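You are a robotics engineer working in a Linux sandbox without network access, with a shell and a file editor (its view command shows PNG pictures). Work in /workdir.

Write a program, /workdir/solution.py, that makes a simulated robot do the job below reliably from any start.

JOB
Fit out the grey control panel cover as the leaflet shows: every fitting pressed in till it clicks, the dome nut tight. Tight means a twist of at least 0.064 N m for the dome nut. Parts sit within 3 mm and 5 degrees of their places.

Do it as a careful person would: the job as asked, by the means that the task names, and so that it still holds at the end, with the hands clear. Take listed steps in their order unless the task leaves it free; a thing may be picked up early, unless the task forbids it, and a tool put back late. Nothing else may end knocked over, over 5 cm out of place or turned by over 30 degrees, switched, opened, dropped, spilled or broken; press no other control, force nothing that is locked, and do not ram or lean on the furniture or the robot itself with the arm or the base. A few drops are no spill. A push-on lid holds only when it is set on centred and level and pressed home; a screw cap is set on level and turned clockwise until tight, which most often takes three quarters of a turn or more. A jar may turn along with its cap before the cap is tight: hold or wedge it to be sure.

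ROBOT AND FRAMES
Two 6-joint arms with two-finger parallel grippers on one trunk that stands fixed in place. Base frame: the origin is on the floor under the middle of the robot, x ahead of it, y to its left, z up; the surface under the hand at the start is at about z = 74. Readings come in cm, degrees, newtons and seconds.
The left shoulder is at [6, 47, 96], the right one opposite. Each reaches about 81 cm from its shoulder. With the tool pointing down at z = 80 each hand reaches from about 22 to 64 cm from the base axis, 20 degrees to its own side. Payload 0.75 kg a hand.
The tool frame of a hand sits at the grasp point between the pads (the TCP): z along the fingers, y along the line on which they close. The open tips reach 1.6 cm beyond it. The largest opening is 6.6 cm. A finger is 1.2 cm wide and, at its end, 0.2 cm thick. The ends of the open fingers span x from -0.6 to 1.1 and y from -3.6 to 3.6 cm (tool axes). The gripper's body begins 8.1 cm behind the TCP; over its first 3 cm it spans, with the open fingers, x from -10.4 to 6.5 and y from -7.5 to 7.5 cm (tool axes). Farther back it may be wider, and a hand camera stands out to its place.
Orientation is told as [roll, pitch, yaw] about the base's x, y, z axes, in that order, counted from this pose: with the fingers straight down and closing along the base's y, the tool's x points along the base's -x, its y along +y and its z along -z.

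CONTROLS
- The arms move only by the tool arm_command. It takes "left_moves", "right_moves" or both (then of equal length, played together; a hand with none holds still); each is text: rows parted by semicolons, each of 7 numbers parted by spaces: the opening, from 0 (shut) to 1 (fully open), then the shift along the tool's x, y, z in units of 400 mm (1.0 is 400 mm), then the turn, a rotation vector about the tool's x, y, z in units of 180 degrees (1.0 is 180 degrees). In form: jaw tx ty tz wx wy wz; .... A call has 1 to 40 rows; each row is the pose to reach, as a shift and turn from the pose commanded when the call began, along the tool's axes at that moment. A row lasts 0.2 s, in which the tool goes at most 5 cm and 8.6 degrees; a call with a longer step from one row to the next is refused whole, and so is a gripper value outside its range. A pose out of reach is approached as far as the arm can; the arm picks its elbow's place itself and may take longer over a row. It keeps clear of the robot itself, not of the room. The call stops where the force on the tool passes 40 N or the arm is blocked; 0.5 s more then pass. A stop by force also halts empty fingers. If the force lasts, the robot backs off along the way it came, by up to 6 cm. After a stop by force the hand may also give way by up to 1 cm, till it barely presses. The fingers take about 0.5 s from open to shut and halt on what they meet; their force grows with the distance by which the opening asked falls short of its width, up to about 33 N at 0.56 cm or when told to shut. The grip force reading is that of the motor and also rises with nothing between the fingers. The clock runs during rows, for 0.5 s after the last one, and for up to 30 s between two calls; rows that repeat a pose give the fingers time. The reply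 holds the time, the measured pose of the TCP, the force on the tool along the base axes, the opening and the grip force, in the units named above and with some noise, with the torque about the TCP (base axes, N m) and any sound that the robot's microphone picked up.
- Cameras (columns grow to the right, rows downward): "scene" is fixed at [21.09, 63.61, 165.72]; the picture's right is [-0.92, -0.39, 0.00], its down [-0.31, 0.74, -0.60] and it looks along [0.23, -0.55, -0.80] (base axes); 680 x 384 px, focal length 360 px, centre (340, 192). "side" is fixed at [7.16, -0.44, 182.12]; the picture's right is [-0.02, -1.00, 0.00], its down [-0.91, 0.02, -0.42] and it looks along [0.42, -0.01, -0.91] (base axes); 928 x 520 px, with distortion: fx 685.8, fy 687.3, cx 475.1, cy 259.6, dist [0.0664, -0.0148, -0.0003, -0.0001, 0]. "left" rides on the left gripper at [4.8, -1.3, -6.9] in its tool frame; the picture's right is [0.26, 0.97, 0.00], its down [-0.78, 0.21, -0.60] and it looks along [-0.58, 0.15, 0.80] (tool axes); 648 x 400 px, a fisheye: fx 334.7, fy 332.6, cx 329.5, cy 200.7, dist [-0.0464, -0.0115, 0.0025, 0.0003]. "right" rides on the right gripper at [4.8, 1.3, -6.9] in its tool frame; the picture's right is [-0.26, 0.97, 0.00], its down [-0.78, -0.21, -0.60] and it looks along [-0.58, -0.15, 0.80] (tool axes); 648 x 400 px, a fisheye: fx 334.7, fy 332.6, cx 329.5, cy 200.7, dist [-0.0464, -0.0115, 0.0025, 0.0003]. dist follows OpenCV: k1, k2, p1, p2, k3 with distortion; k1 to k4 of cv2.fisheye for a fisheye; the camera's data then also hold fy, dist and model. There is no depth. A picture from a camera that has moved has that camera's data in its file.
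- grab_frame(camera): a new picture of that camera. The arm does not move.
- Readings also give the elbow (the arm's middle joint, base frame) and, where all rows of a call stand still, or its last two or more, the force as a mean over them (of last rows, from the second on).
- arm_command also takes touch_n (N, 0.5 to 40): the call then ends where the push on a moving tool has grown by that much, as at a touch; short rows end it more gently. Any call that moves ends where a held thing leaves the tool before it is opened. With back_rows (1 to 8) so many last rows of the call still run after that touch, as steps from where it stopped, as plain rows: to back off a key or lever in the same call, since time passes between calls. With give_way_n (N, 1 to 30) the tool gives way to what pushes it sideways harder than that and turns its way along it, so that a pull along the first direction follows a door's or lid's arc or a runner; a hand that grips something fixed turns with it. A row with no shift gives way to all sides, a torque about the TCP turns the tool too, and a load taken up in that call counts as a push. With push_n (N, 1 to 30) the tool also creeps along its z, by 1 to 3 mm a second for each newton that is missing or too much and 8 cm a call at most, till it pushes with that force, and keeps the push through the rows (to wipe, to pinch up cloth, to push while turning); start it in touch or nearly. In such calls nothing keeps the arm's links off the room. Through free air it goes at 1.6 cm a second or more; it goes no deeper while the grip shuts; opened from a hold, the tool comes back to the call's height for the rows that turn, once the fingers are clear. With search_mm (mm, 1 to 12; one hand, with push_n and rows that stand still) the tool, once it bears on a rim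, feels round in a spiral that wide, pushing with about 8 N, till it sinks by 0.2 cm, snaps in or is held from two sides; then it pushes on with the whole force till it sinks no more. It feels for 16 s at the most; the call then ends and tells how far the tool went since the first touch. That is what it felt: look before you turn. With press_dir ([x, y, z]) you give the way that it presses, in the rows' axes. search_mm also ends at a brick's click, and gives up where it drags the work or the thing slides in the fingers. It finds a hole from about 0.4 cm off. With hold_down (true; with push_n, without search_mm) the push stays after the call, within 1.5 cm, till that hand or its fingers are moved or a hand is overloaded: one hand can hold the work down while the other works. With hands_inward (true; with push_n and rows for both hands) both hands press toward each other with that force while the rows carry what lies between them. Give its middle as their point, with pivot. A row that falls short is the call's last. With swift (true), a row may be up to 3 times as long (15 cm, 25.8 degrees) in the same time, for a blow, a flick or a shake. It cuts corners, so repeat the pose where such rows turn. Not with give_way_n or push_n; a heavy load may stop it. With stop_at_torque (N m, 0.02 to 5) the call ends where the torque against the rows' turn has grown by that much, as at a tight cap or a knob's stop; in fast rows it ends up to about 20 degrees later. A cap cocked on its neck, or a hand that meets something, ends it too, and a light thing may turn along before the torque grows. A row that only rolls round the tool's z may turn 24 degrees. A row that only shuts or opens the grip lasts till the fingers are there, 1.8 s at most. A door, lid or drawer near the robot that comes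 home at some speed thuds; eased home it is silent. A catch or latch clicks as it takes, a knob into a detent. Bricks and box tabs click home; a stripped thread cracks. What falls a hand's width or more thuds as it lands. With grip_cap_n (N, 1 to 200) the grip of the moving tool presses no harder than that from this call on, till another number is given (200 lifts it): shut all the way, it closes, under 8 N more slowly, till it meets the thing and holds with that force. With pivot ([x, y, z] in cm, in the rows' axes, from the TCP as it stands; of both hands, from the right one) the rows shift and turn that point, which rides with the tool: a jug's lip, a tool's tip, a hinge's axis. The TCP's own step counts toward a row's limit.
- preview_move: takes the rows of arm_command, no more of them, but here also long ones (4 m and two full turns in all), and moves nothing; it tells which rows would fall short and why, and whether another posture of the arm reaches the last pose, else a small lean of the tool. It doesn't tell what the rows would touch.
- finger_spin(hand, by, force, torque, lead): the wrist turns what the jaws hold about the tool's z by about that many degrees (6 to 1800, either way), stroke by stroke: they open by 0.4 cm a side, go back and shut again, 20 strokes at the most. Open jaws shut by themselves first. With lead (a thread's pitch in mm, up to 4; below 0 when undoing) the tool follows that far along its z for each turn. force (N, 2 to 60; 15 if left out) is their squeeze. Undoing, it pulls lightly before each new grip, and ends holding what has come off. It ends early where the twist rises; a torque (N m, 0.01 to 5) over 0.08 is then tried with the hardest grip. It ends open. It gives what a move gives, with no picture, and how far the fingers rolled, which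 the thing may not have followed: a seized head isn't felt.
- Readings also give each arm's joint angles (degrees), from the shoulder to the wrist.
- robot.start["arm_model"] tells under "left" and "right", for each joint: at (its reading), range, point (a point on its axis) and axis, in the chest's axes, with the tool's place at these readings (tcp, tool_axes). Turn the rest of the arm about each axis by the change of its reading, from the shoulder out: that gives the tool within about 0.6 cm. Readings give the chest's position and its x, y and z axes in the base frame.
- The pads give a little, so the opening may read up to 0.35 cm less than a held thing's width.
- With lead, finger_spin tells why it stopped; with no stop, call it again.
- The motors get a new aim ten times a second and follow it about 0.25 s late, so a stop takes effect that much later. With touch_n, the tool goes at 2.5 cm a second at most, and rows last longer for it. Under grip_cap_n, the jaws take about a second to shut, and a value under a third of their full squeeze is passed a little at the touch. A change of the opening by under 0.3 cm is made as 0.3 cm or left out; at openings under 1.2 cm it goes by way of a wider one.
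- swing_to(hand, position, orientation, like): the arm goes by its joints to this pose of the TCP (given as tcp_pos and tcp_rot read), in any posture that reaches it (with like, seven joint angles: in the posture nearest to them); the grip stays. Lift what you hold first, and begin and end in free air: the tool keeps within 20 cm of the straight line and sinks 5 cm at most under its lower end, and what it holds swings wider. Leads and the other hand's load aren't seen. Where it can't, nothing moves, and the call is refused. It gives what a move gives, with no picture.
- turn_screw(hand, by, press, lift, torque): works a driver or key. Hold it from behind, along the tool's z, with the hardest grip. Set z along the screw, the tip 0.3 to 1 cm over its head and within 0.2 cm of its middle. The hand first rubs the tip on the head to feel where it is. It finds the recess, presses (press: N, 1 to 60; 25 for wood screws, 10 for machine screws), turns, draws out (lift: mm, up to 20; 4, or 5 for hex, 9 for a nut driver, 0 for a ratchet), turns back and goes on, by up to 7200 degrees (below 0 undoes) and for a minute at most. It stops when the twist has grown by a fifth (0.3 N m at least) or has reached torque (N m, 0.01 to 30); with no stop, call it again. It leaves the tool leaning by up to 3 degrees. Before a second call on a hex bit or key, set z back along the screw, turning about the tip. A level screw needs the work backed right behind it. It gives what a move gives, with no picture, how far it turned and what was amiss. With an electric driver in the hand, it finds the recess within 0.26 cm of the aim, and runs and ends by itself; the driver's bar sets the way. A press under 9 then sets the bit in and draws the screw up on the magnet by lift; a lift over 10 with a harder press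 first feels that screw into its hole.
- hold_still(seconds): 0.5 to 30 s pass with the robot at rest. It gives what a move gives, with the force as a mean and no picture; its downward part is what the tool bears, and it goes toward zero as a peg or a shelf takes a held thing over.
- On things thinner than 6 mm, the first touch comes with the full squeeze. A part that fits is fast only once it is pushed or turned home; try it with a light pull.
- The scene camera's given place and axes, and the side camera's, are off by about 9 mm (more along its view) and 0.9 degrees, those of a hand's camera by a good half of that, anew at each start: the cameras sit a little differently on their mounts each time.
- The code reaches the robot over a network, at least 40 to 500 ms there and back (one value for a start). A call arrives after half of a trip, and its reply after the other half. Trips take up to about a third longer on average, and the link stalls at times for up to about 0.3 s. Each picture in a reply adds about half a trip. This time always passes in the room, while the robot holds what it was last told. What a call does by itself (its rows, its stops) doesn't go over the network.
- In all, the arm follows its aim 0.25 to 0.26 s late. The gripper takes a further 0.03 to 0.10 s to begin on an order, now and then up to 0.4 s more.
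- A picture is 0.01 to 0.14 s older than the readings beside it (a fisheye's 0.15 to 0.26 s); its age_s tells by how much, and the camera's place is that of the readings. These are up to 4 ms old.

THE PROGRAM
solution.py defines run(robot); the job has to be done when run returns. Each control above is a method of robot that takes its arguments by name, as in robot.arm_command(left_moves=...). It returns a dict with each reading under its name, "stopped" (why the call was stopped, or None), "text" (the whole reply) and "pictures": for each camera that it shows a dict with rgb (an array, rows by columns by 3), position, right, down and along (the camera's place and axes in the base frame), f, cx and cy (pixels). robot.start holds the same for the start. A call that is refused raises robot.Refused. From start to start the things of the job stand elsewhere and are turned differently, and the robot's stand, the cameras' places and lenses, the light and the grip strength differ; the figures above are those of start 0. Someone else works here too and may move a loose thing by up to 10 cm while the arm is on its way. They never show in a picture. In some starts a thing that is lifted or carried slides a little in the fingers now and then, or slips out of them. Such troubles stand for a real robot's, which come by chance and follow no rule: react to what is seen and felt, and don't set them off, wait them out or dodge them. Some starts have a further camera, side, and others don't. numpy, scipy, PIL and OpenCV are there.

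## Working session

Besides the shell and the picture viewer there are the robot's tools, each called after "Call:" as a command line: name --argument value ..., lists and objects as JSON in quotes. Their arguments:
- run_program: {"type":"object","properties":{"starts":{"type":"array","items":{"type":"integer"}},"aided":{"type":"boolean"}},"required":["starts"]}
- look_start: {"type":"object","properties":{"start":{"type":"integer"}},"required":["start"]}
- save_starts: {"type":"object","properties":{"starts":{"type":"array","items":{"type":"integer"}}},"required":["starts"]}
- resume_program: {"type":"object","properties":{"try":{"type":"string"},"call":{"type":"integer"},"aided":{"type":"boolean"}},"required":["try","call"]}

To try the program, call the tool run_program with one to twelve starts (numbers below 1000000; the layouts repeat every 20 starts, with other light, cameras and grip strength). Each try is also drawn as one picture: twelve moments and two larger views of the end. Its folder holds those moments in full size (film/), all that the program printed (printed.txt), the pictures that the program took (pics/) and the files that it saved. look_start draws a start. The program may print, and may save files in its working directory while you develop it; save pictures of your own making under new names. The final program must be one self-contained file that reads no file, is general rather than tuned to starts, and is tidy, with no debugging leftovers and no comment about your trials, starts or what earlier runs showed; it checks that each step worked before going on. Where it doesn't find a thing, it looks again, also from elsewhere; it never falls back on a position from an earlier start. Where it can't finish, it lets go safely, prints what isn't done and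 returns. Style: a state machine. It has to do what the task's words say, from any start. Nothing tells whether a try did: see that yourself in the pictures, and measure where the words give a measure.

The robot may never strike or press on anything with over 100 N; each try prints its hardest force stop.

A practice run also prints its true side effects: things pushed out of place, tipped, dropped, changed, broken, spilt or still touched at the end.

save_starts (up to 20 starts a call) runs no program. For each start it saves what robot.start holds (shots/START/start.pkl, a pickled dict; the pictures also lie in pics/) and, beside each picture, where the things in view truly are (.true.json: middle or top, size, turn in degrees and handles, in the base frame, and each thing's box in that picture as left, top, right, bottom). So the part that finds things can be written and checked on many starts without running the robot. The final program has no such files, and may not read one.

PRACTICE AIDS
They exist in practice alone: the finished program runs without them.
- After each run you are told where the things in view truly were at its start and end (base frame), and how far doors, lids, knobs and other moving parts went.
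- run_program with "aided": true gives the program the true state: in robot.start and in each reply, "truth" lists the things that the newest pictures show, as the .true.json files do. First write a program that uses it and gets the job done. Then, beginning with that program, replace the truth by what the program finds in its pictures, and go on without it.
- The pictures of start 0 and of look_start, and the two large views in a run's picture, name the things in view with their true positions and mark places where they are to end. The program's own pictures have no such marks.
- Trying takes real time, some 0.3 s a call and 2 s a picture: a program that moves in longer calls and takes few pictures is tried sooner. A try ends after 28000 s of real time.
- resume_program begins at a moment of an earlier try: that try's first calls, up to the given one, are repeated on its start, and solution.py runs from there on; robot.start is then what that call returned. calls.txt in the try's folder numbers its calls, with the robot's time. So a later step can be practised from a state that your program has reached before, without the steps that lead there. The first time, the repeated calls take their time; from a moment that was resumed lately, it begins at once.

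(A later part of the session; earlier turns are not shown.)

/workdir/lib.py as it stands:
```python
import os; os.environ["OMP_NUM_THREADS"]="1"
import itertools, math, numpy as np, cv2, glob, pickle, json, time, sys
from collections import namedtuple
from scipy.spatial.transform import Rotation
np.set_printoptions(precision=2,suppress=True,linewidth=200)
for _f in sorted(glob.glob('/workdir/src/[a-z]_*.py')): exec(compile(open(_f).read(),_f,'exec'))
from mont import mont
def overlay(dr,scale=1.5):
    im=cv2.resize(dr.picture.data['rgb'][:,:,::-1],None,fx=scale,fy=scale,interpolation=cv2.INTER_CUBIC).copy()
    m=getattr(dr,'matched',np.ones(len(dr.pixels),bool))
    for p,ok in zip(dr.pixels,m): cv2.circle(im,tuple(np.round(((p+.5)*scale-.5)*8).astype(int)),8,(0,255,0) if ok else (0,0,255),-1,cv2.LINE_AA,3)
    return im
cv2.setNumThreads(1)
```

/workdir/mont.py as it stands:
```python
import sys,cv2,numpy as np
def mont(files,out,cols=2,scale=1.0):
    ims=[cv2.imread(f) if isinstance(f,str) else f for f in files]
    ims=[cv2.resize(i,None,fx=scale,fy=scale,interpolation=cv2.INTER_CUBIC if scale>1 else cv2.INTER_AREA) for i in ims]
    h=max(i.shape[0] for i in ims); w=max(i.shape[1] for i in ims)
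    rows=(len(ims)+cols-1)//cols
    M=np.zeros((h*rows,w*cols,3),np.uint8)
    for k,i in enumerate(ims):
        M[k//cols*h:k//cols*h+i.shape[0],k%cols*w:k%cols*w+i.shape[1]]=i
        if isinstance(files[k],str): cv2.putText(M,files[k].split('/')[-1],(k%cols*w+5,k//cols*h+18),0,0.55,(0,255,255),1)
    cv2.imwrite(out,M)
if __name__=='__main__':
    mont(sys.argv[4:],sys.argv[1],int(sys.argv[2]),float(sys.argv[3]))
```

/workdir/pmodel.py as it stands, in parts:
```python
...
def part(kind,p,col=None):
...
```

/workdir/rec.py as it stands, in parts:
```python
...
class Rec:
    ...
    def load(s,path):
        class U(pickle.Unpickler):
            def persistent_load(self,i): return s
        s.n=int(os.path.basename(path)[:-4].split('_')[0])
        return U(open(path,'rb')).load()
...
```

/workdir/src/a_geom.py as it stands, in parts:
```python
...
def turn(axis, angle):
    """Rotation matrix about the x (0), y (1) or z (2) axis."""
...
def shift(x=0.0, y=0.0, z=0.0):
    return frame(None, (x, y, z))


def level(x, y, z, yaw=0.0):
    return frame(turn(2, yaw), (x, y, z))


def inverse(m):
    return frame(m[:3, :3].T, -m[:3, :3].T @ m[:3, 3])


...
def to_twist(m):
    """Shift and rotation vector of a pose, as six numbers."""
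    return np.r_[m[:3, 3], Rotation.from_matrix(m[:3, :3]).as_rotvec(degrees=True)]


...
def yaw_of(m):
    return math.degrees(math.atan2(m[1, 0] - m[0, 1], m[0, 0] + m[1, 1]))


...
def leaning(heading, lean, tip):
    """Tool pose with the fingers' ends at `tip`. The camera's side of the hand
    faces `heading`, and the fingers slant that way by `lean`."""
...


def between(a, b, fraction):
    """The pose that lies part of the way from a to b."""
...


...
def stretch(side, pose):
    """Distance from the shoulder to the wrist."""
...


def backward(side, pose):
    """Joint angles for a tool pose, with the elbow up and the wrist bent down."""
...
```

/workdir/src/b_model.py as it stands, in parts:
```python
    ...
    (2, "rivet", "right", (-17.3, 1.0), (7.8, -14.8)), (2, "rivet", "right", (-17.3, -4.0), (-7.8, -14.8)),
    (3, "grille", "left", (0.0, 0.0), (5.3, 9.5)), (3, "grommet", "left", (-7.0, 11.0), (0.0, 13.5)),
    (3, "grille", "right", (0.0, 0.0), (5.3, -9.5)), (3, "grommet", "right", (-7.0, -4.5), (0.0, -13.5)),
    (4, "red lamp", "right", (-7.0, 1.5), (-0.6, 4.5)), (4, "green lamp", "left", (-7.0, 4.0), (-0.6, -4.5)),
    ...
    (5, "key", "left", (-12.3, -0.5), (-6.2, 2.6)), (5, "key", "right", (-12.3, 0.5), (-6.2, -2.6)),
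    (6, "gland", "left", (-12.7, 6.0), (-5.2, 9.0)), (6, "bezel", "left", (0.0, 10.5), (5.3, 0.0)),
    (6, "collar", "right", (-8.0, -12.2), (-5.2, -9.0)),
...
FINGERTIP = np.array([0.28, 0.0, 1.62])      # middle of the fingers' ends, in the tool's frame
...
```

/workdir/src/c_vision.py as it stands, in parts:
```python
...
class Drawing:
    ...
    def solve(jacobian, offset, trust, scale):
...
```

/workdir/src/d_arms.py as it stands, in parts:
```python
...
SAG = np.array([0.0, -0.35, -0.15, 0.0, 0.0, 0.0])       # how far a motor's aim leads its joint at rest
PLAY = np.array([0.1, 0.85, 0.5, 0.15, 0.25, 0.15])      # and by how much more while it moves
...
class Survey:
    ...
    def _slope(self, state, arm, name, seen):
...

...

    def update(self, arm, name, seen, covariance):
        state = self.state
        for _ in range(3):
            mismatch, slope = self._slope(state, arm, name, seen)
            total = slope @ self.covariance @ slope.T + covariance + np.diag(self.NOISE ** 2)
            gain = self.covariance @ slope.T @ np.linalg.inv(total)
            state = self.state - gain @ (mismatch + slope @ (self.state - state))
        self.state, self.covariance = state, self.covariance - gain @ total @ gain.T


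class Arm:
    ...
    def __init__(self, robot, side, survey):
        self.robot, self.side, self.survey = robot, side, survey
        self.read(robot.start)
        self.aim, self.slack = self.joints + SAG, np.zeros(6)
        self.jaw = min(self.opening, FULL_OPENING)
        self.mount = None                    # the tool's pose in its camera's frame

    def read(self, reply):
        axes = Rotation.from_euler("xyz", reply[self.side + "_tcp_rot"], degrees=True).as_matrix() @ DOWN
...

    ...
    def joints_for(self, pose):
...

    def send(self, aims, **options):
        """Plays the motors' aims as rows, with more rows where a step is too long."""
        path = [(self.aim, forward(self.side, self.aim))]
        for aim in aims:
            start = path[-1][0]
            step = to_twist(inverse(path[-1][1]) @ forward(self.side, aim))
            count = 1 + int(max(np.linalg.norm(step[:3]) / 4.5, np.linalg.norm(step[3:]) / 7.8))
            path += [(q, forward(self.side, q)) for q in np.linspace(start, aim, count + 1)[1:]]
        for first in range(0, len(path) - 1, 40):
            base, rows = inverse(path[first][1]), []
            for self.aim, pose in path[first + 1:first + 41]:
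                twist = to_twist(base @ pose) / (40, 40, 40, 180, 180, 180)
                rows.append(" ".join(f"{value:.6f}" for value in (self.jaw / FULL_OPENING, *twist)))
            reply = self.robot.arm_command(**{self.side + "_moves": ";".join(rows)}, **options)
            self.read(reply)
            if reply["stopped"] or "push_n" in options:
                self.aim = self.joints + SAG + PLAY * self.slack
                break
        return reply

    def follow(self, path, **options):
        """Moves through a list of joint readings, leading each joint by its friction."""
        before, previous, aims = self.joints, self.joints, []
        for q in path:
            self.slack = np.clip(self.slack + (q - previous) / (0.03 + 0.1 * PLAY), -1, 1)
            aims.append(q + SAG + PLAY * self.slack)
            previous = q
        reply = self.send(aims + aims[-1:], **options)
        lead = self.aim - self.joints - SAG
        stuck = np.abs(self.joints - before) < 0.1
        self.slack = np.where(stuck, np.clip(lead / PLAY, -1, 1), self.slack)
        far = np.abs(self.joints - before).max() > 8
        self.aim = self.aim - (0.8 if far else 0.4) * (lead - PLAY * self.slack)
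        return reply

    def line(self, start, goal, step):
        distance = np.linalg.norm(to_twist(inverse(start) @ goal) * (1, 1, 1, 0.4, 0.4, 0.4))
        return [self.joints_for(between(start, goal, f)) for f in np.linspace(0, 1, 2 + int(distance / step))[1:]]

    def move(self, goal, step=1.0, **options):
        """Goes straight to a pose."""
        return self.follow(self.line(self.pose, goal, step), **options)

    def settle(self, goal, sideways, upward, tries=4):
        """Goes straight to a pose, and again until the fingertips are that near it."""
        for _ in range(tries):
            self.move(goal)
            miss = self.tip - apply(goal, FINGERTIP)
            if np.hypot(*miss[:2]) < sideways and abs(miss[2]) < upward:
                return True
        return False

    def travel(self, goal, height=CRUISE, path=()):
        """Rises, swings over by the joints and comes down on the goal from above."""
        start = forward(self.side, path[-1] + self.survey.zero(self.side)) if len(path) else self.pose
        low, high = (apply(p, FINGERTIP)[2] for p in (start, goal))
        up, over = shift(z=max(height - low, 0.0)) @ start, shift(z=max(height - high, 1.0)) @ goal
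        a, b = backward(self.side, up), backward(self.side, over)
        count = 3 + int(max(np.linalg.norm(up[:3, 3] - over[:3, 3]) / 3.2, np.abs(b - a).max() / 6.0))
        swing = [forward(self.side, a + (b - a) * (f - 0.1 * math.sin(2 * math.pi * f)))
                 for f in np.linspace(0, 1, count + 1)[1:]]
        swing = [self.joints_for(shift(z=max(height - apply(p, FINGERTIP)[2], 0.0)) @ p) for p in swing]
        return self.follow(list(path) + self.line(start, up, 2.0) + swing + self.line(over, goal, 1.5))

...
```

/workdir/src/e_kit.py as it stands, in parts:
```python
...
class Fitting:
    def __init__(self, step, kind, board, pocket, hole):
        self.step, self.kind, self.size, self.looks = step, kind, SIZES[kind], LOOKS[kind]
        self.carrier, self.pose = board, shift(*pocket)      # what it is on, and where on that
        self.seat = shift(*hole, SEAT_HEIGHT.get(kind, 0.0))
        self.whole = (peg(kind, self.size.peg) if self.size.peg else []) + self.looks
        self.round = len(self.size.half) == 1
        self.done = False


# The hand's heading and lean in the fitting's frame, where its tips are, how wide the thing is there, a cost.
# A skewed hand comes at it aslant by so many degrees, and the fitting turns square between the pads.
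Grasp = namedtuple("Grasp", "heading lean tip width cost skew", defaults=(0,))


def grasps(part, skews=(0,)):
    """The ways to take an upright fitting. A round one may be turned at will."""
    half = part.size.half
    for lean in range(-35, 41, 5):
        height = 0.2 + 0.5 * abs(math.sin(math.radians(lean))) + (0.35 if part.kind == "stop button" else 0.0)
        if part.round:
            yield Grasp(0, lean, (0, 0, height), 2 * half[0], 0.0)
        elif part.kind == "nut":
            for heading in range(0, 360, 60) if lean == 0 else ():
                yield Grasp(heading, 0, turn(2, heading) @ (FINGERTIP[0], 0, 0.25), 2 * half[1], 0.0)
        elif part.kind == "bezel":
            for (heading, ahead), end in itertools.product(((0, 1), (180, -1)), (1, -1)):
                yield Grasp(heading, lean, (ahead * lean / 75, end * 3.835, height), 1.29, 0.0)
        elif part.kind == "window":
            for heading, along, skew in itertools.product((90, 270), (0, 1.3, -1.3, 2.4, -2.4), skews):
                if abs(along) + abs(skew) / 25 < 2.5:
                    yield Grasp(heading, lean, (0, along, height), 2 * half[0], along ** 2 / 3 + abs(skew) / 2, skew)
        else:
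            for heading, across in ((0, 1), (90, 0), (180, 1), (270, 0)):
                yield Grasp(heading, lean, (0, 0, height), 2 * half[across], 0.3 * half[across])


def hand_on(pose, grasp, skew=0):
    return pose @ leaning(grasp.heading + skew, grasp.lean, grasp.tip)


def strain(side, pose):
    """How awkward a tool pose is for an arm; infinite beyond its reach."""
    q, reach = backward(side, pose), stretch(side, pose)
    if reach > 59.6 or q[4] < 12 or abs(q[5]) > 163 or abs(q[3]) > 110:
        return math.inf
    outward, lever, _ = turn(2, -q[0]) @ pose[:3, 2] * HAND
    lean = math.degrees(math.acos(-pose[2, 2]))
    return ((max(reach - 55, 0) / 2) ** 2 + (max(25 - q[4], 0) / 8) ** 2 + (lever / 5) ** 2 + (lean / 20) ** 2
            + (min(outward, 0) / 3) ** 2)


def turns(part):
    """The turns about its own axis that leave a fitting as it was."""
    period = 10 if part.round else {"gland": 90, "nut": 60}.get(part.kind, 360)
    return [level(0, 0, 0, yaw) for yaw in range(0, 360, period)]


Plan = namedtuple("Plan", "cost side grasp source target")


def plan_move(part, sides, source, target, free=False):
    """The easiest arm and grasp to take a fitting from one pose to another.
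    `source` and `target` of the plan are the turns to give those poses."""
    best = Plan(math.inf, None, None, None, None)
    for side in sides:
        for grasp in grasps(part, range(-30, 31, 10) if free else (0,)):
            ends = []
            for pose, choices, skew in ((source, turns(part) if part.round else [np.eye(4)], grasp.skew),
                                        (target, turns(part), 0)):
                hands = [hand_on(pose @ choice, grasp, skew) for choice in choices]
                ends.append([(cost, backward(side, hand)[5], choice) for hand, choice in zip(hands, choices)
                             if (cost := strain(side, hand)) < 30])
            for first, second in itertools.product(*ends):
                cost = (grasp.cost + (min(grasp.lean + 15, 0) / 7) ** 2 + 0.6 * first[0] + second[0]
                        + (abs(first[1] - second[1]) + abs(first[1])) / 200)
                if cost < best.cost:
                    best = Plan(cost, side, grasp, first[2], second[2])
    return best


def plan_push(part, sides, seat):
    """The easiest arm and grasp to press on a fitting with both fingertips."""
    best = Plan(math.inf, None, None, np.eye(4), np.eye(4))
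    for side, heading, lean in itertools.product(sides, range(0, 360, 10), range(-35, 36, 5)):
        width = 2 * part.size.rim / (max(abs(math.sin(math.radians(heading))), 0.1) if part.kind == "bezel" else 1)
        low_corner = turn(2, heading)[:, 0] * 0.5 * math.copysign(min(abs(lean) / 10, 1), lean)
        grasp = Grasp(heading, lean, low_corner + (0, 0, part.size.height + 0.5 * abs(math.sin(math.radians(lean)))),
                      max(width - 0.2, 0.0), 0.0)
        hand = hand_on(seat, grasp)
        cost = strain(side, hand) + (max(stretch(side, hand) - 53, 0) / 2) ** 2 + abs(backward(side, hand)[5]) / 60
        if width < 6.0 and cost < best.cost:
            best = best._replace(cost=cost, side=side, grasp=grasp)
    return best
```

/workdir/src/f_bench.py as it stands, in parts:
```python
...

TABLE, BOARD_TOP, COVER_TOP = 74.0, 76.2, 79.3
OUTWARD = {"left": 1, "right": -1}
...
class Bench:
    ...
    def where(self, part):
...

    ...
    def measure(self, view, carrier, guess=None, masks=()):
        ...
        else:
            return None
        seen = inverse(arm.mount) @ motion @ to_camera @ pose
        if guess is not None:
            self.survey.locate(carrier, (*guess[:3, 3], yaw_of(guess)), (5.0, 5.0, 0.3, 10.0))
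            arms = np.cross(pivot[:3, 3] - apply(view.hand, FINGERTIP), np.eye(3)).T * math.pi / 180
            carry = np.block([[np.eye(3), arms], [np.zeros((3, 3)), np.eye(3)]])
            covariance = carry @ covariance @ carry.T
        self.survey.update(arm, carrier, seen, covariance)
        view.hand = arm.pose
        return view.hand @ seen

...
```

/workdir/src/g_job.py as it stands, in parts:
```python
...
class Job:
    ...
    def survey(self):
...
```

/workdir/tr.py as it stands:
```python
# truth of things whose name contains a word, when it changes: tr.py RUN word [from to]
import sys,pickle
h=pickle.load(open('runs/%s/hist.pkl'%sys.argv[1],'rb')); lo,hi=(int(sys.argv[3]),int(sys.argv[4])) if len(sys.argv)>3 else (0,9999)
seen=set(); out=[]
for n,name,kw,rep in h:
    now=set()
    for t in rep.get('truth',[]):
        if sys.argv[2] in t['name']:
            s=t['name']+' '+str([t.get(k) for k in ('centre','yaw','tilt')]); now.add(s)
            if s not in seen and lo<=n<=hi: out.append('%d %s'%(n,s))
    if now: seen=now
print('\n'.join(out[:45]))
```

```bash
cd /workdir; for r in 015_start9 012_start9 009_start9; do echo $r; awk '/^#/{n=$1} /heard/{print n, $0}' runs/$r/dev.txt | sed 's/  */ /g' | tr '\n' ';'; echo; done; python - <<'E'
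import pickle
for r in ('015_start9','012_start9'):
  h=pickle.load(open('/workdir/runs/%s/hist.pkl'%r,'rb'))
  for n,name,kw,rep in h:
    if n in (28,30,31,32,33,34,37,52,53,54,80,81,84,86,87,88):
        print(r,n,[(t['foot_top_z'],t['size']) for t in rep.get('truth',[]) if 'gland' in t['name']])
E
```

```text
015_start9
#32 >> heard: pop;#40 >> heard: snap;
012_start9
#53 >> heard: pop;
009_start9
#18 >> heard: snap;#35 >> heard: pop;#36 >> heard: snap;#77 >> heard: snap;#92 >> heard: snap;
015_start9 28 [([78.0, 81.1], [2.6, 2.6, 3.1])]
015_start9 30 [([78.0, 81.1], [2.6, 2.6, 3.1])]
015_start9 31 [([78.0, 81.1], [2.6, 2.6, 3.1])]
015_start9 32 [([78.0, 81.1], [2.6, 2.6, 3.1])]
015_start9 33 [([78.0, 81.1], [2.6, 2.6, 3.1])]
015_start9 34 [([78.0, 81.1], [2.6, 2.6, 3.1])]
015_start9 37 [([78.0, 81.1], [2.6, 2.6, 3.1])]
015_start9 52 [([78.0, 81.1], [2.6, 2.6, 3.1])]
015_start9 53 [([78.0, 81.1], [2.6, 2.6, 3.1])]
015_start9 54 [([78.0, 81.1], [2.6, 2.6, 3.1])]
015_start9 80 [([78.0, 81.1], [2.6, 2.6, 3.1])]
015_start9 81 [([78.0, 81.1], [2.6, 2.6, 3.1])]
015_start9 84 [([78.0, 81.1], [2.6, 2.6, 3.1])]
015_start9 86 [([78.0, 81.1], [2.6, 2.6, 3.1])]
015_start9 87 [([78.0, 81.1], [2.6, 2.6, 3.1])]
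015_start9 88 [([78.0, 81.1], [2.6, 2.6, 3.1])]
012_start9 28 [([78.0, 81.1], [2.6, 2.6, 3.1])]
012_start9 30 [([78.0, 81.1], [2.6, 2.6, 3.1])]
012_start9 31 [([78.0, 81.1], [2.6, 2.6, 3.1])]
012_start9 32 [([78.0, 81.1], [2.6, 2.6, 3.1])]
012_start9 33 [([78.0, 81.1], [2.6, 2.6, 3.1])]
012_start9 34 [([78.0, 81.1], [2.6, 2.6, 3.1])]
012_start9 37 [([78.0, 81.1], [2.6, 2.6, 3.1])]
012_start9 52 [([78.0, 81.1], [2.6, 2.6, 3.1])]
012_start9 53 [([78.0, 81.2], [2.6, 2.6, 3.1])]
012_start9 54 [([78.0, 81.2], [2.6, 2.6, 3.1])]
012_start9 80 [([78.1, 81.2], [2.6, 2.6, 3.1])]
012_start9 81 [([78.1, 81.2], [2.6, 2.6, 3.1])]
```

```bash
cd /workdir; ls runs/009_start7/pics | head -8; cat > t9.py <<'E'
from lib import *
for run in ('009_start7','009_start15','009_start10'):
    h=pickle.load(open('runs/%s/hist.pkl'%run,'rb')); last=None; out=[]
    files=sorted(glob.glob('runs/%s/pics/*.json'%run)); files=[f for f in files if 'true' not in f and not os.path.basename(f).startswith('000')]
    k=0
    for n,name,kw,rep in h:
        if name!='grab_frame': last=rep; continue
        d=json.load(open(files[k])); k+=1; s=kw['camera']
        R=Rotation.from_euler('xyz',last[s+'_tcp_rot'],degrees=True).as_matrix()@DOWN
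        p=R.T@(np.array(d['position'])-last[s+'_tcp_pos'])
        out.append('%d:%.2f'%(n,np.linalg.norm(p-(4.8,-1.3 if s=='left' else 1.3,-6.9))))
    print(run,' '.join(out))
print(d)
E
python t9.py
```

```text
000_left.json
000_left.png
000_right.json
000_right.png
000_scene.json
000_scene.png
000_side.json
000_side.png
009_start7 3:0.03 4:0.05 7:0.02 13:0.04 19:0.06 30:0.04 32:0.04 34:0.09
009_start15 3:0.04 4:0.15 6:0.05 10:0.04 16:0.05 26:0.04 31:0.05 43:0.06 54:0.04 59:0.06 67:0.08 70:0.05 75:0.12 79:0.04 89:0.05 99:0.06
009_start10 3:0.11 4:0.09 7:0.03 9:0.03 13:0.06 19:0.05 30:0.07 32:0.09 38:0.12 45:0.10 50:0.10 60:0.09 68:0.05 73:0.04 77:0.07 87:0.08 101:0.06 104:0.09 109:0.08 119:0.09
{'position': [46.98, 9.08, 88.06], 'right': [0.5438, 0.8392, -0.0012], 'down': [0.4796, -0.3097, 0.821], 'along': [0.6886, -0.447, -0.5709], 'f': 334.7, 'cx': 329.5, 'cy': 200.7, 'fy': 332.6, 'dist': [-0.0464, -0.0115, 0.0025, 0.0003], 'model': 'fisheye', 'age_s': 0.222}
```

```bash
cd /workdir; python tr.py 009_start7 collar; for f in $(ls runs/009_start7/pics/*right.json | tail -3); do echo $f; cut -c1-150 $f; echo; done; python mont.py v/a.png 3 0.8 $(ls runs/009_start7/pics/*right.png | tail -3)
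```

```text
1 stop collar [[59.8, -36.8, 76.2], -93.0, 0]
33 stop collar [[58.8, -36.7, 76.2], -95.0, 0]
runs/009_start7/pics/039_right.json
{"position": [69.06, -36.26, 86.39], "right": [0.8306, -0.54, -0.1366], "down": [-0.4839, -0.821, 0.3033], "along": [-0.2759, -0.1858, -0.9431], "f": 

runs/009_start7/pics/041_right.json
{"position": [69.87, -36.14, 86.1], "right": [0.8399, -0.5266, -0.131], "down": [-0.4749, -0.8301, 0.2923], "along": [-0.2626, -0.1833, -0.9473], "f":

runs/009_start7/pics/043_right.json
{"position": [68.97, -36.63, 86.6], "right": [0.8369, -0.524, -0.1586], "down": [-0.4642, -0.8328, 0.3016], "along": [-0.2901, -0.1788, -0.9402], "f":
```

View /workdir/v/a.png

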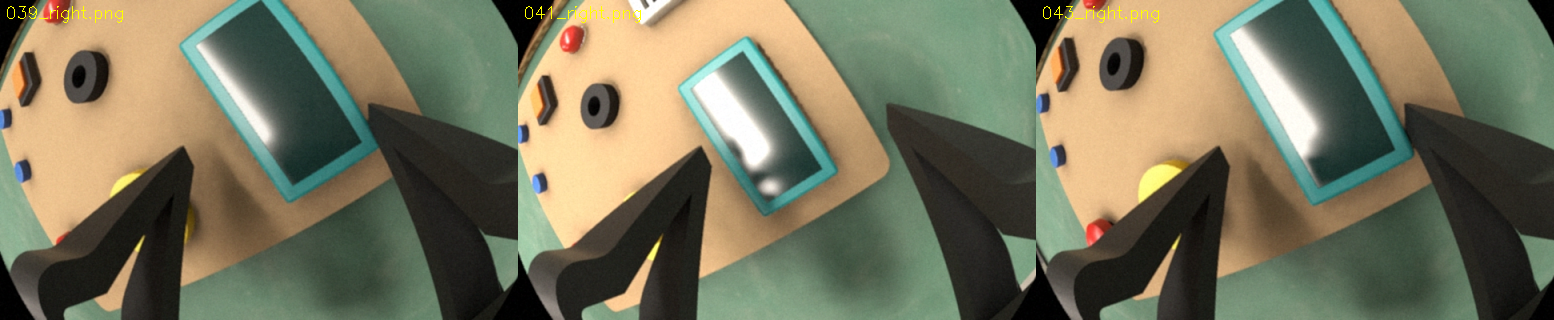

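```bash
cd /workdir; cat t6.py; cat > t6.py <<'E'
from lib import *
L=pickle.load(open('layouts.pkl','rb'))
print(type(L), L[0] if not isinstance(L,dict) else list(L.items())[0])
E
python t6.py | cut -c1-400; cat t5.py
```

```text
from lib import *
lay=pickle.load(open('layouts.pkl','rb'))
for s in range(20):
    B=lay[s,'side','right']; W=B@shift(0,-11); out=[]
    for skew in (0,10,20,30):
        best=(99,)
        for h in (90,270):
          for sg in (1,-1):
            for lean in range(-20,41,5):
              for ty in (-2,0,2):
                H=W@leaning(h+sg*skew,lean,(0,ty,.4)); q=backward('right',H)
                if abs(q[5])<165 and q[4]>12: best=min(best,(round(stretch('right',H),1),h+sg*skew,lean,ty))
        out.append(best)
    L=lay[s,'side','left']; Z=L@shift(0,10.5)
    print(s,'win',W[:2,3].round(0),'%.0f'%yaw_of(W),*out,'bezel',Z[:2,3].round(0),'%.0f'%yaw_of(Z))
<class 'dict'> ((0, 'side', 'left'), array([[ 1.  ,  0.01, -0.  , 58.7 ],
       [-0.01,  1.  , -0.  , 35.22],
       [ 0.  ,  0.  ,  1.  , 76.2 ],
       [ 0.  ,  0.  ,  0.  ,  1.  ]]))
from rec import *
import lib
lib.note=lambda *a: print(*a)
lay=pickle.load(open('layouts.pkl','rb'))
class F: start=pickle.load(open('shots/0/start.pkl','rb'))
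for s in map(int,sys.argv[1:]):
    job=Job(F()); S=job.bench.survey
    for c in ('left','right'): S.locate(c,(*lay[s,'side',c][:2,3],76.2,yaw_of(lay[s,'side',c])),(1,1,1,1))
    S.locate('cover',(53.3,5,79.3,0),(1,1,1,1))
    for p in job.bench.parts:
        t=time.time(); job.choose(); 
        if job.relay is not None: p.carrier='table'; p.pose=job.relay; job.choose(); print('   relay yaw',yaw_of(p.pose),'%.1fs'%(time.time()-t))
        p.done=True
```

```bash
cd /workdir; cat > t6.py <<'E'
from lib import *
lay=pickle.load(open('layouts.pkl','rb'))
for s in range(20):
    B=lay[s,'side','right']; W=B@shift(0,-11); out=[]
    for skew in (0,10,20,30):
        best=(99,)
        for h in (90,270):
          for sg in (1,-1):
            for lean in range(-35,41,5):
              for ty in (-1.3,0,1.3):
                H=W@leaning(h+sg*skew,lean,(0,ty,.4)); q=backward('right',H)
                if abs(q[5])<163 and q[4]>12: best=min(best,(float(round(stretch('right',H),1)),h+sg*skew,lean))
        out.append(best)
    L=lay[s,'side','left']; Z=L@shift(0,10.5)
    print(s,'win',W[:2,3].round(0),'%.0f'%yaw_of(W),*out,'| bezel',Z[:2,3].round(0),'%.0f'%yaw_of(Z))
S=level(58.7,5,80.2)
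for ty in (0,1.3,2.4):
    print(ty,[(lean,float(round(stretch('left',S@leaning(270,lean,(0,ty,.4))),1))) for lean in (25,30,35,40,45)])
E
python t6.py
```

```text
0 win [ 60. -39.] 1 (54.0, 90, 20) (52.0, 80, 40) (49.6, 70, 40) (47.3, 60, 40) | bezel [59. 46.] -1
1 win [ 55. -36.] -9 (47.3, 90, 40) (44.9, 80, 40) (42.6, 70, 40) (40.5, 60, 40) | bezel [50. 47.] 11
2 win [ 62. -32.] -1 (55.7, 90, 35) (53.3, 80, 40) (50.9, 70, 40) (48.7, 60, 40) | bezel [56. 43.] 2
3 win [ 66. -34.] 7 (60.9, 90, 5) (58.9, 80, 40) (56.5, 70, 40) (54.2, 60, 40) | bezel [62. 44.] -2
4 win [ 58. -35.] 11 (53.4, 90, -5) (51.9, 80, 30) (49.5, 70, 40) (47.1, 60, 40) | bezel [48. 45.] 13
5 win [ 49. -40.] -18 (39.5, 90, 40) (37.1, 80, 40) (34.9, 70, 40) (32.9, 60, 40) | bezel [53. 43.] 4
6 win [ 60. -35.] -1 (53.5, 90, 25) (51.1, 80, 40) (48.8, 70, 40) (46.6, 60, 40) | bezel [55. 47.] 12
7 win [ 68. -36.] -3 (61.1, 90, 25) (58.7, 80, 40) (56.3, 70, 40) (54.1, 60, 40) | bezel [58. 42.] -1
8 win [ 63. -36.] 11 (58.1, 90, -10) (56.9, 100, -35) (54.6, 290, 40) (52.2, 300, 40) | bezel [63. 45.] 4
9 win [ 64. -39.] 6 (58.9, 90, 0) (57.4, 80, 30) (55.0, 70, 40) (52.6, 60, 40) | bezel [51. 49.] 29
10 win [ 72. -38.] -0 (65.5, 90, 20) (63.2, 80, 40) (60.8, 70, 40) (58.5, 60, 40) | bezel [51. 51.] 26
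11 win [ 51. -34.] -6 (43.6, 90, 35) (41.2, 80, 40) (38.9, 70, 40) (36.8, 60, 40) | bezel [56. 45.] -16
12 win [ 48. -37.] -18 (37.4, 90, 40) (35.1, 80, 40) (32.9, 70, 40) (31.0, 60, 40) | bezel [65. 44.] 1
13 win [ 64. -35.] 4 (58.7, 90, 15) (56.6, 80, 40) (54.2, 70, 40) (51.9, 60, 40) | bezel [49. 48.] 32
14 win [ 60. -36.] 4 (54.7, 90, 15) (52.6, 80, 40) (50.2, 70, 40) (47.9, 60, 40) | bezel [59. 47.] -5
15 win [ 53. -38.] -1 (47.1, 90, 20) (44.8, 80, 40) (42.4, 70, 40) (40.1, 60, 40) | bezel [70. 44.] 2
16 win [ 59. -35.] -1 (53.1, 90, 25) (50.7, 80, 40) (48.4, 70, 40) (46.1, 60, 40) | bezel [64. 46.] -10
17 win [ 69. -37.] 1 (63.6, 90, 15) (61.2, 80, 40) (58.9, 70, 40) (56.6, 60, 40) | bezel [53. 46.] -13
18 win [ 53. -35.] 26 (47.3, 90, -30) (45.1, 280, 40) (42.7, 290, 40) (40.4, 300, 40) | bezel [59. 44.] -13
19 win [ 54. -38.] -4 (47.8, 90, 25) (45.4, 80, 40) (43.1, 70, 40) (40.8, 60, 40) | bezel [63. 43.] -23
0 [(25, 62.1), (30, 61.2), (35, 60.4), (40, 59.6), (45, 59.0)]
1.3 [(25, 61.4), (30, 60.6), (35, 59.8), (40, 59.0), (45, 58.4)]
2.4 [(25, 60.9), (30, 60.0), (35, 59.2), (40, 58.6), (45, 58.0)]
```

```bash
cd /workdir; cp -r src src_v1; python - <<'E'
s=open('src/d_arms.py').read()
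a=s.index('    def follow(self, path'); b=s.index('    def settle(')
s=s[:a]+'''    def follow(self, path, **options):
        """Moves through a list of joint readings, leading each joint by its friction."""
        previous, aims = self.joints, []
        for q in path:
            self.slack = np.clip(self.slack + (q - previous) / (0.03 + 0.1 * PLAY), -1, 1)
            aims.append(q + SAG + PLAY * self.slack)
            previous = q
        return self.send(aims + aims[-1:], **options)

    def glide(self, path):
        """Follows a path that ends in free air, and learns from where the joints come to rest."""
        before = self.joints
        reply = self.follow(path)
        lead = self.aim - self.joints - SAG
        stuck = np.abs(self.joints - before) < 0.1
        self.slack = np.where(stuck, np.clip(lead / PLAY, -1, 1), self.slack)
        far = np.abs(self.joints - before).max() > 8
        self.aim = self.aim - (0.8 if far else 0.4) * (lead - PLAY * self.slack)
        return reply

    def line(self, start, goal, step):
        distance = np.linalg.norm(to_twist(inverse(start) @ goal) * (1, 1, 1, 0.4, 0.4, 0.4))
        distance = max(distance, 0.35 * np.abs(backward(self.side, goal) - backward(self.side, start))[:3].max())
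        return [self.joints_for(between(start, goal, f)) for f in np.linspace(0, 1, 2 + int(distance / step))[1:]]

    def move(self, goal, step=1.0):
        """Goes straight to a pose in free air."""
        return self.glide(self.line(self.pose, goal, step))

    def reach(self, goal, step=0.2):
        """Goes straight and slowly to a pose, expecting to touch something."""
        return self.follow(self.line(self.pose, goal, step))

    def relax(self):
        """Stops pushing."""
        self.slack = np.zeros(6)
        return self.send([self.joints + SAG] * 2)

'''+s[b:]
s=s.replace("return self.follow(list(path) + self.line(start, up, 2.0) + swing + self.line(over, goal, 1.5))",
"down = self.line(over, goal, 1.5)\n        return self.glide(list(path) + self.line(start, up, 2.0) + swing + down + down[-1:])")
s=s.replace('''            count = 1 + int(max(np.linalg.norm(step[:3]) / 4.5, np.linalg.norm(step[3:]) / 7.8))
''','''            most = 22.0 if np.array_equal(aim[:5], start[:5]) else 7.8
            count = 1 + int(max(np.linalg.norm(step[:3]) / 4.5, np.linalg.norm(step[3:]) / most))
''')
s=s.replace('''            self.read(reply)
            if reply["stopped"] or "push_n" in options:
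''','''            self.read(reply)
            self.sounds += [sound for sound in ("snap", "pop") if sound in reply["text"].partition("heard")[2]]
            if reply["stopped"]:
''')
s=s.replace('''        self.mount = None                    # the tool's pose in its camera's frame
''','''        self.mount = None                    # the tool's pose in its camera's frame
        self.sounds = []                     # fittings snapping in and popping out
''')
s=s.replace('''    def update(self, arm, name, seen, covariance):
        state = self.state
''','''    def loosen(self, name, distance):
        """Allows for a thing having been nudged."""
        slot = self.PLACES[name]
        self.covariance[slot, slot] += np.diag(np.square([distance, distance, 0.0, 3 * distance]))

    def surprise(self, arm, name, seen, covariance):
        """How many standard deviations lie between a sighting and what was expected."""
        mismatch, slope = self._slope(self.state, arm, name, seen)
        total = slope @ self.covariance @ slope.T + covariance + np.diag(self.NOISE ** 2)
        return math.sqrt(mismatch @ np.linalg.solve(total, mismatch))

    def update(self, arm, name, seen, covariance):
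        state = self.state
''')
open('src/d_arms.py','w').write(s)

s=open('src/f_bench.py').read()
s=s.replace('''        self.survey.update(arm, carrier, seen, covariance)
''','''        self.survey.loosen(carrier, 0.04)
        view.surprise = self.survey.surprise(arm, carrier, seen, covariance)
        if view.surprise > 6:
            self.survey.loosen(carrier, 2.0)
            if self.survey.surprise(arm, carrier, seen, covariance) > 6:
                return None
        self.survey.update(arm, carrier, seen, covariance)
''')
s=s.replace("TABLE, BOARD_TOP, COVER_TOP = 74.0, 76.2, 79.3","TABLE, BOARD_TOP, COVER_TOP = 74.0, 76.2, 79.25")
open('src/f_bench.py','w').write(s)

s=open('src/e_kit.py').read()
a=s.index("# The hand's heading and lean"); b=s.index('def strain(')
s=s[:a]+'''# The hand's heading and lean in the fitting's frame, where its tips are, how wide the thing is there, a cost.
Grasp = namedtuple("Grasp", "heading lean tip width cost")


def grasps(part):
    """The ways to take an upright fitting. A round one may be turned at will."""
    half = part.size.half
    for lean in range(-35, 41, 5):
        height = 0.2 + 0.5 * abs(math.sin(math.radians(lean))) + (0.35 if part.kind == "stop button" else 0.0)
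        if part.kind == "collar":
            for heading in range(0, 360, 10):
                yield Grasp(heading, lean, (0, 0, height), 2 * half[0], 0.0)
        elif part.round:
            yield Grasp(0, lean, (0, 0, height), 2 * half[0], 0.0)
        elif part.kind == "nut":
            for heading in range(0, 360, 60) if lean == 0 else ():
                yield Grasp(heading, 0, turn(2, heading) @ (FINGERTIP[0], 0, 0.3), 2 * half[1], 0.0)
        elif part.kind == "bezel":
            for (heading, ahead), end in itertools.product(((0, 1), (180, -1)), (1, -1)):
                yield Grasp(heading, lean, (ahead * lean / 75, end * 3.835, height), 1.29, 0.0)
        elif part.kind == "window":
            for heading, along in itertools.product((90, 270), (0, 1.3, -1.3, 2.4, -2.4)):
                yield Grasp(heading, lean, (0, along, height), 2 * half[0], along ** 2 / 3)
        else:
            for heading, across in ((0, 1), (90, 0), (180, 1), (270, 0)):
                yield Grasp(heading, lean, (0, 0, height), 2 * half[across], 0.3 * half[across])


def hand_on(pose, grasp):
    return pose @ leaning(grasp.heading, grasp.lean, grasp.tip)


'''+s[b:]
a=s.index("def turns("); b=s.index('def plan_push(')
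s=s[:a]+'''def turns(part):
    """The turns about its own axis with which a fitting may be seated."""
    period = {"gland": 90, "nut": 60, "collar": 360}.get(part.kind, 10 if part.round else 360)
    return [level(0, 0, 0, yaw) for yaw in range(0, 360, period)]


Plan = namedtuple("Plan", "cost side grasp source target")


def plan_move(part, sides, source, target):
    """The easiest arm and grasp to take a fitting from one pose to another.
    `source` and `target` of the plan are the turns to give those poses."""
    best = Plan(math.inf, None, None, None, None)
    for side, grasp in itertools.product(sides, grasps(part)):
        ends = []
        for pose, choices in ((source, turns(part) if part.round else [np.eye(4)]), (target, turns(part))):
            hands = [hand_on(pose @ choice, grasp) for choice in choices]
            ends.append([(cost, backward(side, hand)[5], choice) for hand, choice in zip(hands, choices)
                         if (cost := strain(side, hand)) < 30])
        for first, second in itertools.product(*ends):
            cost = (grasp.cost + (min(grasp.lean + 15, 0) / 7) ** 2 + first[0] + second[0]
                    + (abs(first[1] - second[1]) + abs(first[1])) / 200)
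            if cost < best.cost:
                best = Plan(cost, side, grasp, first[2], second[2])
    return best


'''+s[b:]
s=s.replace('''        self.done = False
''','''        self.done = False
        self.failures = 0
''')
open('src/e_kit.py','w').write(s)
s=open('src/b_model.py').read()
s=s.replace('(5.3, 9.5)','(5.38, 9.5)').replace('(5.3, -9.5)','(5.38, -9.5)').replace('(5.3, 0.0)','(5.38, 0.0)') if 0 else s
open('src/b_model.py','w').write(s)
E
grep -n "heard" runs/015_start9/dev.txt | head -2; cat ba.py | head -60; cat P.json | head -c 1500
```

```text
27:      >> heard: pop
42:      >> heard: snap
from pmodel import *
import pickle,sys,json
from mont import mont
from scipy.optimize import least_squares
np.set_printoptions(precision=2,suppress=True,linewidth=200)
def ba(views,build,P,keys,rounds=(8,6,4,3,2,2),masks=lambda v:crude_masks(v[0]),sig=0.3,posefree=True):
    pics=[Picture(v[2]) for v in views]; poses=[v[3].copy() for v in views]
    for reach in rounds:
        H=np.eye(len(keys))/sig**2*0.3; g=np.zeros(len(keys)); per=[]; stats=[]
        for k,v in enumerate(views):
            pic=pics[k]; eye=inverse(poses[k])[:3,3]; pat=build(v,P,eye)
            piv=frame(poses[k][:3,:3],(0,0,11))
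            mo,sd,dr=fit(pic,[(pat,poses[k])],[0],piv,[.5,.5,.5,3,3,3],masks(v),reaches=(reach,reach) if posefree else ())
            poses[k]=mo@poses[k]; off,cl=dr.seek(reach)
            def pts(pat):
                out=np.zeros((len(dr.label),3))
                for l in np.unique(dr.label):
                    m=dr.label==l; s=dr.source[m]; sh=np.array(pat[l-1].shapes); n=s[:,0].astype(int)
                    out[m]=sh[n,s[:,1].astype(int)]*(1-s[:,3:])+sh[n,s[:,2].astype(int)]*s[:,3:]
                return out
            base=pic.project(apply(poses[k],pts(pat))); Jp=np.zeros((len(off),len(keys)))
            for j,key in enumerate(keys):
                Q=dict(P); Q[key]+=1e-3
                Jp[:,j]=((pic.project(apply(poses[k],pts(build(v,Q,eye))))-base)*dr.normal).sum(1)*1e3
            Jt=pixel_jacobian(pic,dr.seen,dr.normal,piv)
            w=dr.trust*cl/(1+(off/(0.7+0.5*reach))**2)**2
            A=(Jt.T*w)@Jt+np.eye(6)*(1e-3 if posefree else 1e9); B=(Jt.T*w)@Jp; a=(Jt.T*w)@off
            H+=(Jp.T*w)@Jp-B.T@np.linalg.solve(A,B); g+=(Jp.T*w)@off-B.T@np.linalg.solve(A,a); per.append((A,B,a,piv)); stats.append(dr.matched.mean())
        d=np.linalg.solve(H,g)
        for j,key in enumerate(keys): P[key]+=d[j]
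        for k,(A,B,a,piv) in enumerate(per): poses[k]=piv@from_twist(np.linalg.solve(A,a-B@d))@inverse(piv)@poses[k]
        print(reach,np.array(stats),flush=True)
    sd=np.sqrt(np.diag(np.linalg.inv(H)))
    print(' '.join('%s=%.3f%s'%(k,P[k],'?' if s>.03 else '') for k,s in zip(keys,sd)))
    drs=[fit(pics[k],[(build(v,P,inverse(poses[k])[:3,3]),poses[k])],[0],np.eye(4),[1]*6,masks(v),reaches=())[2] for k,v in enumerate(views)]
    return poses,drs
def colours(drs):
    C={}
    for dr in drs:
        lab=dr.labels; er=(cv2.erode(lab.astype(np.float32),np.ones((5,5)))==cv2.dilate(lab.astype(np.float32),np.ones((5,5))))
        yy,xx=np.mgrid[:lab.shape[0],:lab.shape[1]]; er&=dr.picture.inside(np.stack([xx,yy],-1))
        for l in np.unique(lab[er]):
            if l>=0: C.setdefault(dr.patches[l].colour,[]).append(np.median(dr.picture.rgb[er&(lab==l)],0)/dr.picture.gain)
    return {k:tuple(int(x) for x in np.median(v,0)) for k,v in C.items()}
if __name__=='__main__':
    V=pickle.load(open('views0.pkl','rb')); P=dict(P0)
    vb=[v for v in V if v[1]!='cover']; vc=[v for v in V if v[1]=='cover']
    keys=[k for k in P if not k.startswith(('c_','h_'))]
    pb,db=ba(vb,lambda v,P,e:board(v[1],P,e),P,keys,rounds=(10,8,6,4,3,2))
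    keys=[k for k in P if k.startswith(('c_','h_')) and k not in('h_mx','h_my')]
    pc,dc=ba(vc,lambda v,P,e:cover(P),P,keys,rounds=(6,4,3,2))
    json.dump(P,open('P.json','w')); print(colours(db+dc))
    pickle.dump([(v[0],v[1],v[2],p) for v,p in zip(vb+vc,pb+pc)],open('views1.pkl','wb'))
    d=db+dc
    mont([overlay(d[i],1.0) for i in (14,4,22,3,5,23,24,27,29)],'v/m1.png',3,1.0)
{"rv_r": 0.7726530633845107, "rv_h": 0.9461130208388108, "gm_r": 1.344515737261279, "gm_h": 0.9768219219437357, "gm_i": 0.5, "lp_r": 0.9346912364641328, "lp_h": 0.885039994722276, "lp_t": 1.6608151446626351, "ky_a": 1.164043088989407, "ky_b": 1.5505328401152647, "ky_h": 0.8894063687922127, "kc_a": 0.7342785298062728, "kc_b": 1.1198222798040671, "kc_h": 1.2767985503853951, "gl_a": 1.270703236998675, "gl_h": 0.9200298728101521, "gl_r": 0.7994113283324901, "gl_t": 1.821657835517188, "gl_i": 0.3650884606527032, "gr_a": 1.999515979802686, "gr_b": 2.768455903578756, "gr_h": 0.9325719383232062, "gs_a": 1.3336213570074482, "gs_b": 2.1815074199519873, "gs_w": 0.14022222489158637, "bz_a": 2.7762964609502956, "bz_b": 4.479974740913097, "bz_h": 0.9549157610838896, "bi_a": 1.5919049712334858, "bi_b": 3.191537570595216, "co_r": 2.1858083610641112, "co_h": 0.8760002989525318, "co_i": 0.9226997152758497, "st_r": 1.5865781730513429, "st_z": 0.3035811523324197, "st_h": 1.4993300924978805, "st_t": 1.9, "ds_a": 2.0754154300646586, "ds_b": 3.749255798666478, "ds_h": 0.899510015769991, "dg_a": 1.485260782182984, "dg_b": 3.208457482099145, "nt_R": 1.370203805176763, "nt_h": 0.6690406467370448, "nt_r": 1.1514229702820553, "nt_t": 1.8004222998395862, "nt_i": 0.3806233204735573, "nt_ph": 0.005787474365458132, "L_x0": -19.687241259364683, "L_x1": 4.636003302786519, "L_y0": -4.446561975240855, "L_y1": 16.46708276287002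, "R_x0": -19.685694699253563, "R_x1": 4.616357788922791, "R_y0": -16.46715754978781, 
```

```bash
cd /workdir; python -c "
import json; P=json.load(open('P.json')); print({k:round(v,3) for k,v in P.items() if k[:2] in ('h_','c_')})"; cat pmodel.py | sed -n '1,200p' | grep -n -A22 'def cover'
```

```text
{'c_a': 10.339, 'c_b': 17.417, 'c_c': 1.726, 'c_t': 0.0, 'h_rx': 7.84, 'h_ry': 14.912, 'h_rr': 0.396, 'h_gx': 5.358, 'h_gy': 9.595, 'h_ga': 1.533, 'h_gb': 2.436, 'h_dx': 5.353, 'h_da': 2.124, 'h_db': 3.962, 'h_mx': 0.0, 'h_my': 13.6, 'h_mr': 0.968, 'h_lx': -0.601, 'h_ly': 4.533, 'h_lr': 0.773, 'h_nx': -5.231, 'h_ny': 9.085, 'h_na': 0.92, 'h_kx': -6.227, 'h_ky': 2.623, 'h_ka': 0.866, 'h_kb': 1.277, 'h_cx': -5.229, 'h_cy': -9.077, 'h_cr': 1.365}
53:def cover(p):
54-    out=[Patch([rect(0,p['c_a'],p['c_b'],p['c_c'])],'cover',.2)]; t=-p['c_t']
55-    def h(top,x,y): out.extend(moved(bore(top,t),x,y))
56-    for s in (1,-1):
57-        for sx in (1,-1): h(disc(0,p['h_rr']),sx*p['h_rx'],s*p['h_ry'])
58-        h(rect(0,p['h_ga'],p['h_gb']),p['h_gx'],s*p['h_gy']); h(disc(0,p['h_mr']),p['h_mx'],s*p['h_my']); h(disc(0,p['h_lr']),p['h_lx'],s*p['h_ly']); h(rect(0,p['h_ka'],p['h_kb']),p['h_kx'],s*p['h_ky'])
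59-    h(disc(0,p['h_lr']),p['h_lx'],0); h(rect(0,p['h_da'],p['h_db']),p['h_dx'],0); h(rect(0,p['h_na'],p['h_na']),p['h_nx'],p['h_ny']); h(disc(0,p['h_cr']),p['h_cx'],p['h_cy'])
60-    return out
61-FM={'left':[[(212,116),(212,152),(105,400),(0,400),(0,174),(100,138)],[(433,168),(418,198),(440,400),(648,400),(648,310),(580,286)]]}
62-FM['right']=[[(657-x,y) for x,y in poly] for poly in FM['left']]
63-def crude_masks(h): return [(np.array(p,float),8) for p in FM[h]]
64-def overlay(dr,scale=1.5):
65-    im=cv2.resize(dr.picture.data['rgb'][:,:,::-1],None,fx=scale,fy=scale,interpolation=cv2.INTER_CUBIC).copy()
66-    m=getattr(dr,'matched',np.ones(len(dr.pixels),bool))
67-    for p,ok in zip(dr.pixels,m): cv2.circle(im,tuple(np.round(((p+.5)*scale-.5)*8).astype(int)),8,(0,255,0) if ok else (0,0,255),-1,cv2.LINE_AA,3)
68-    return im
```

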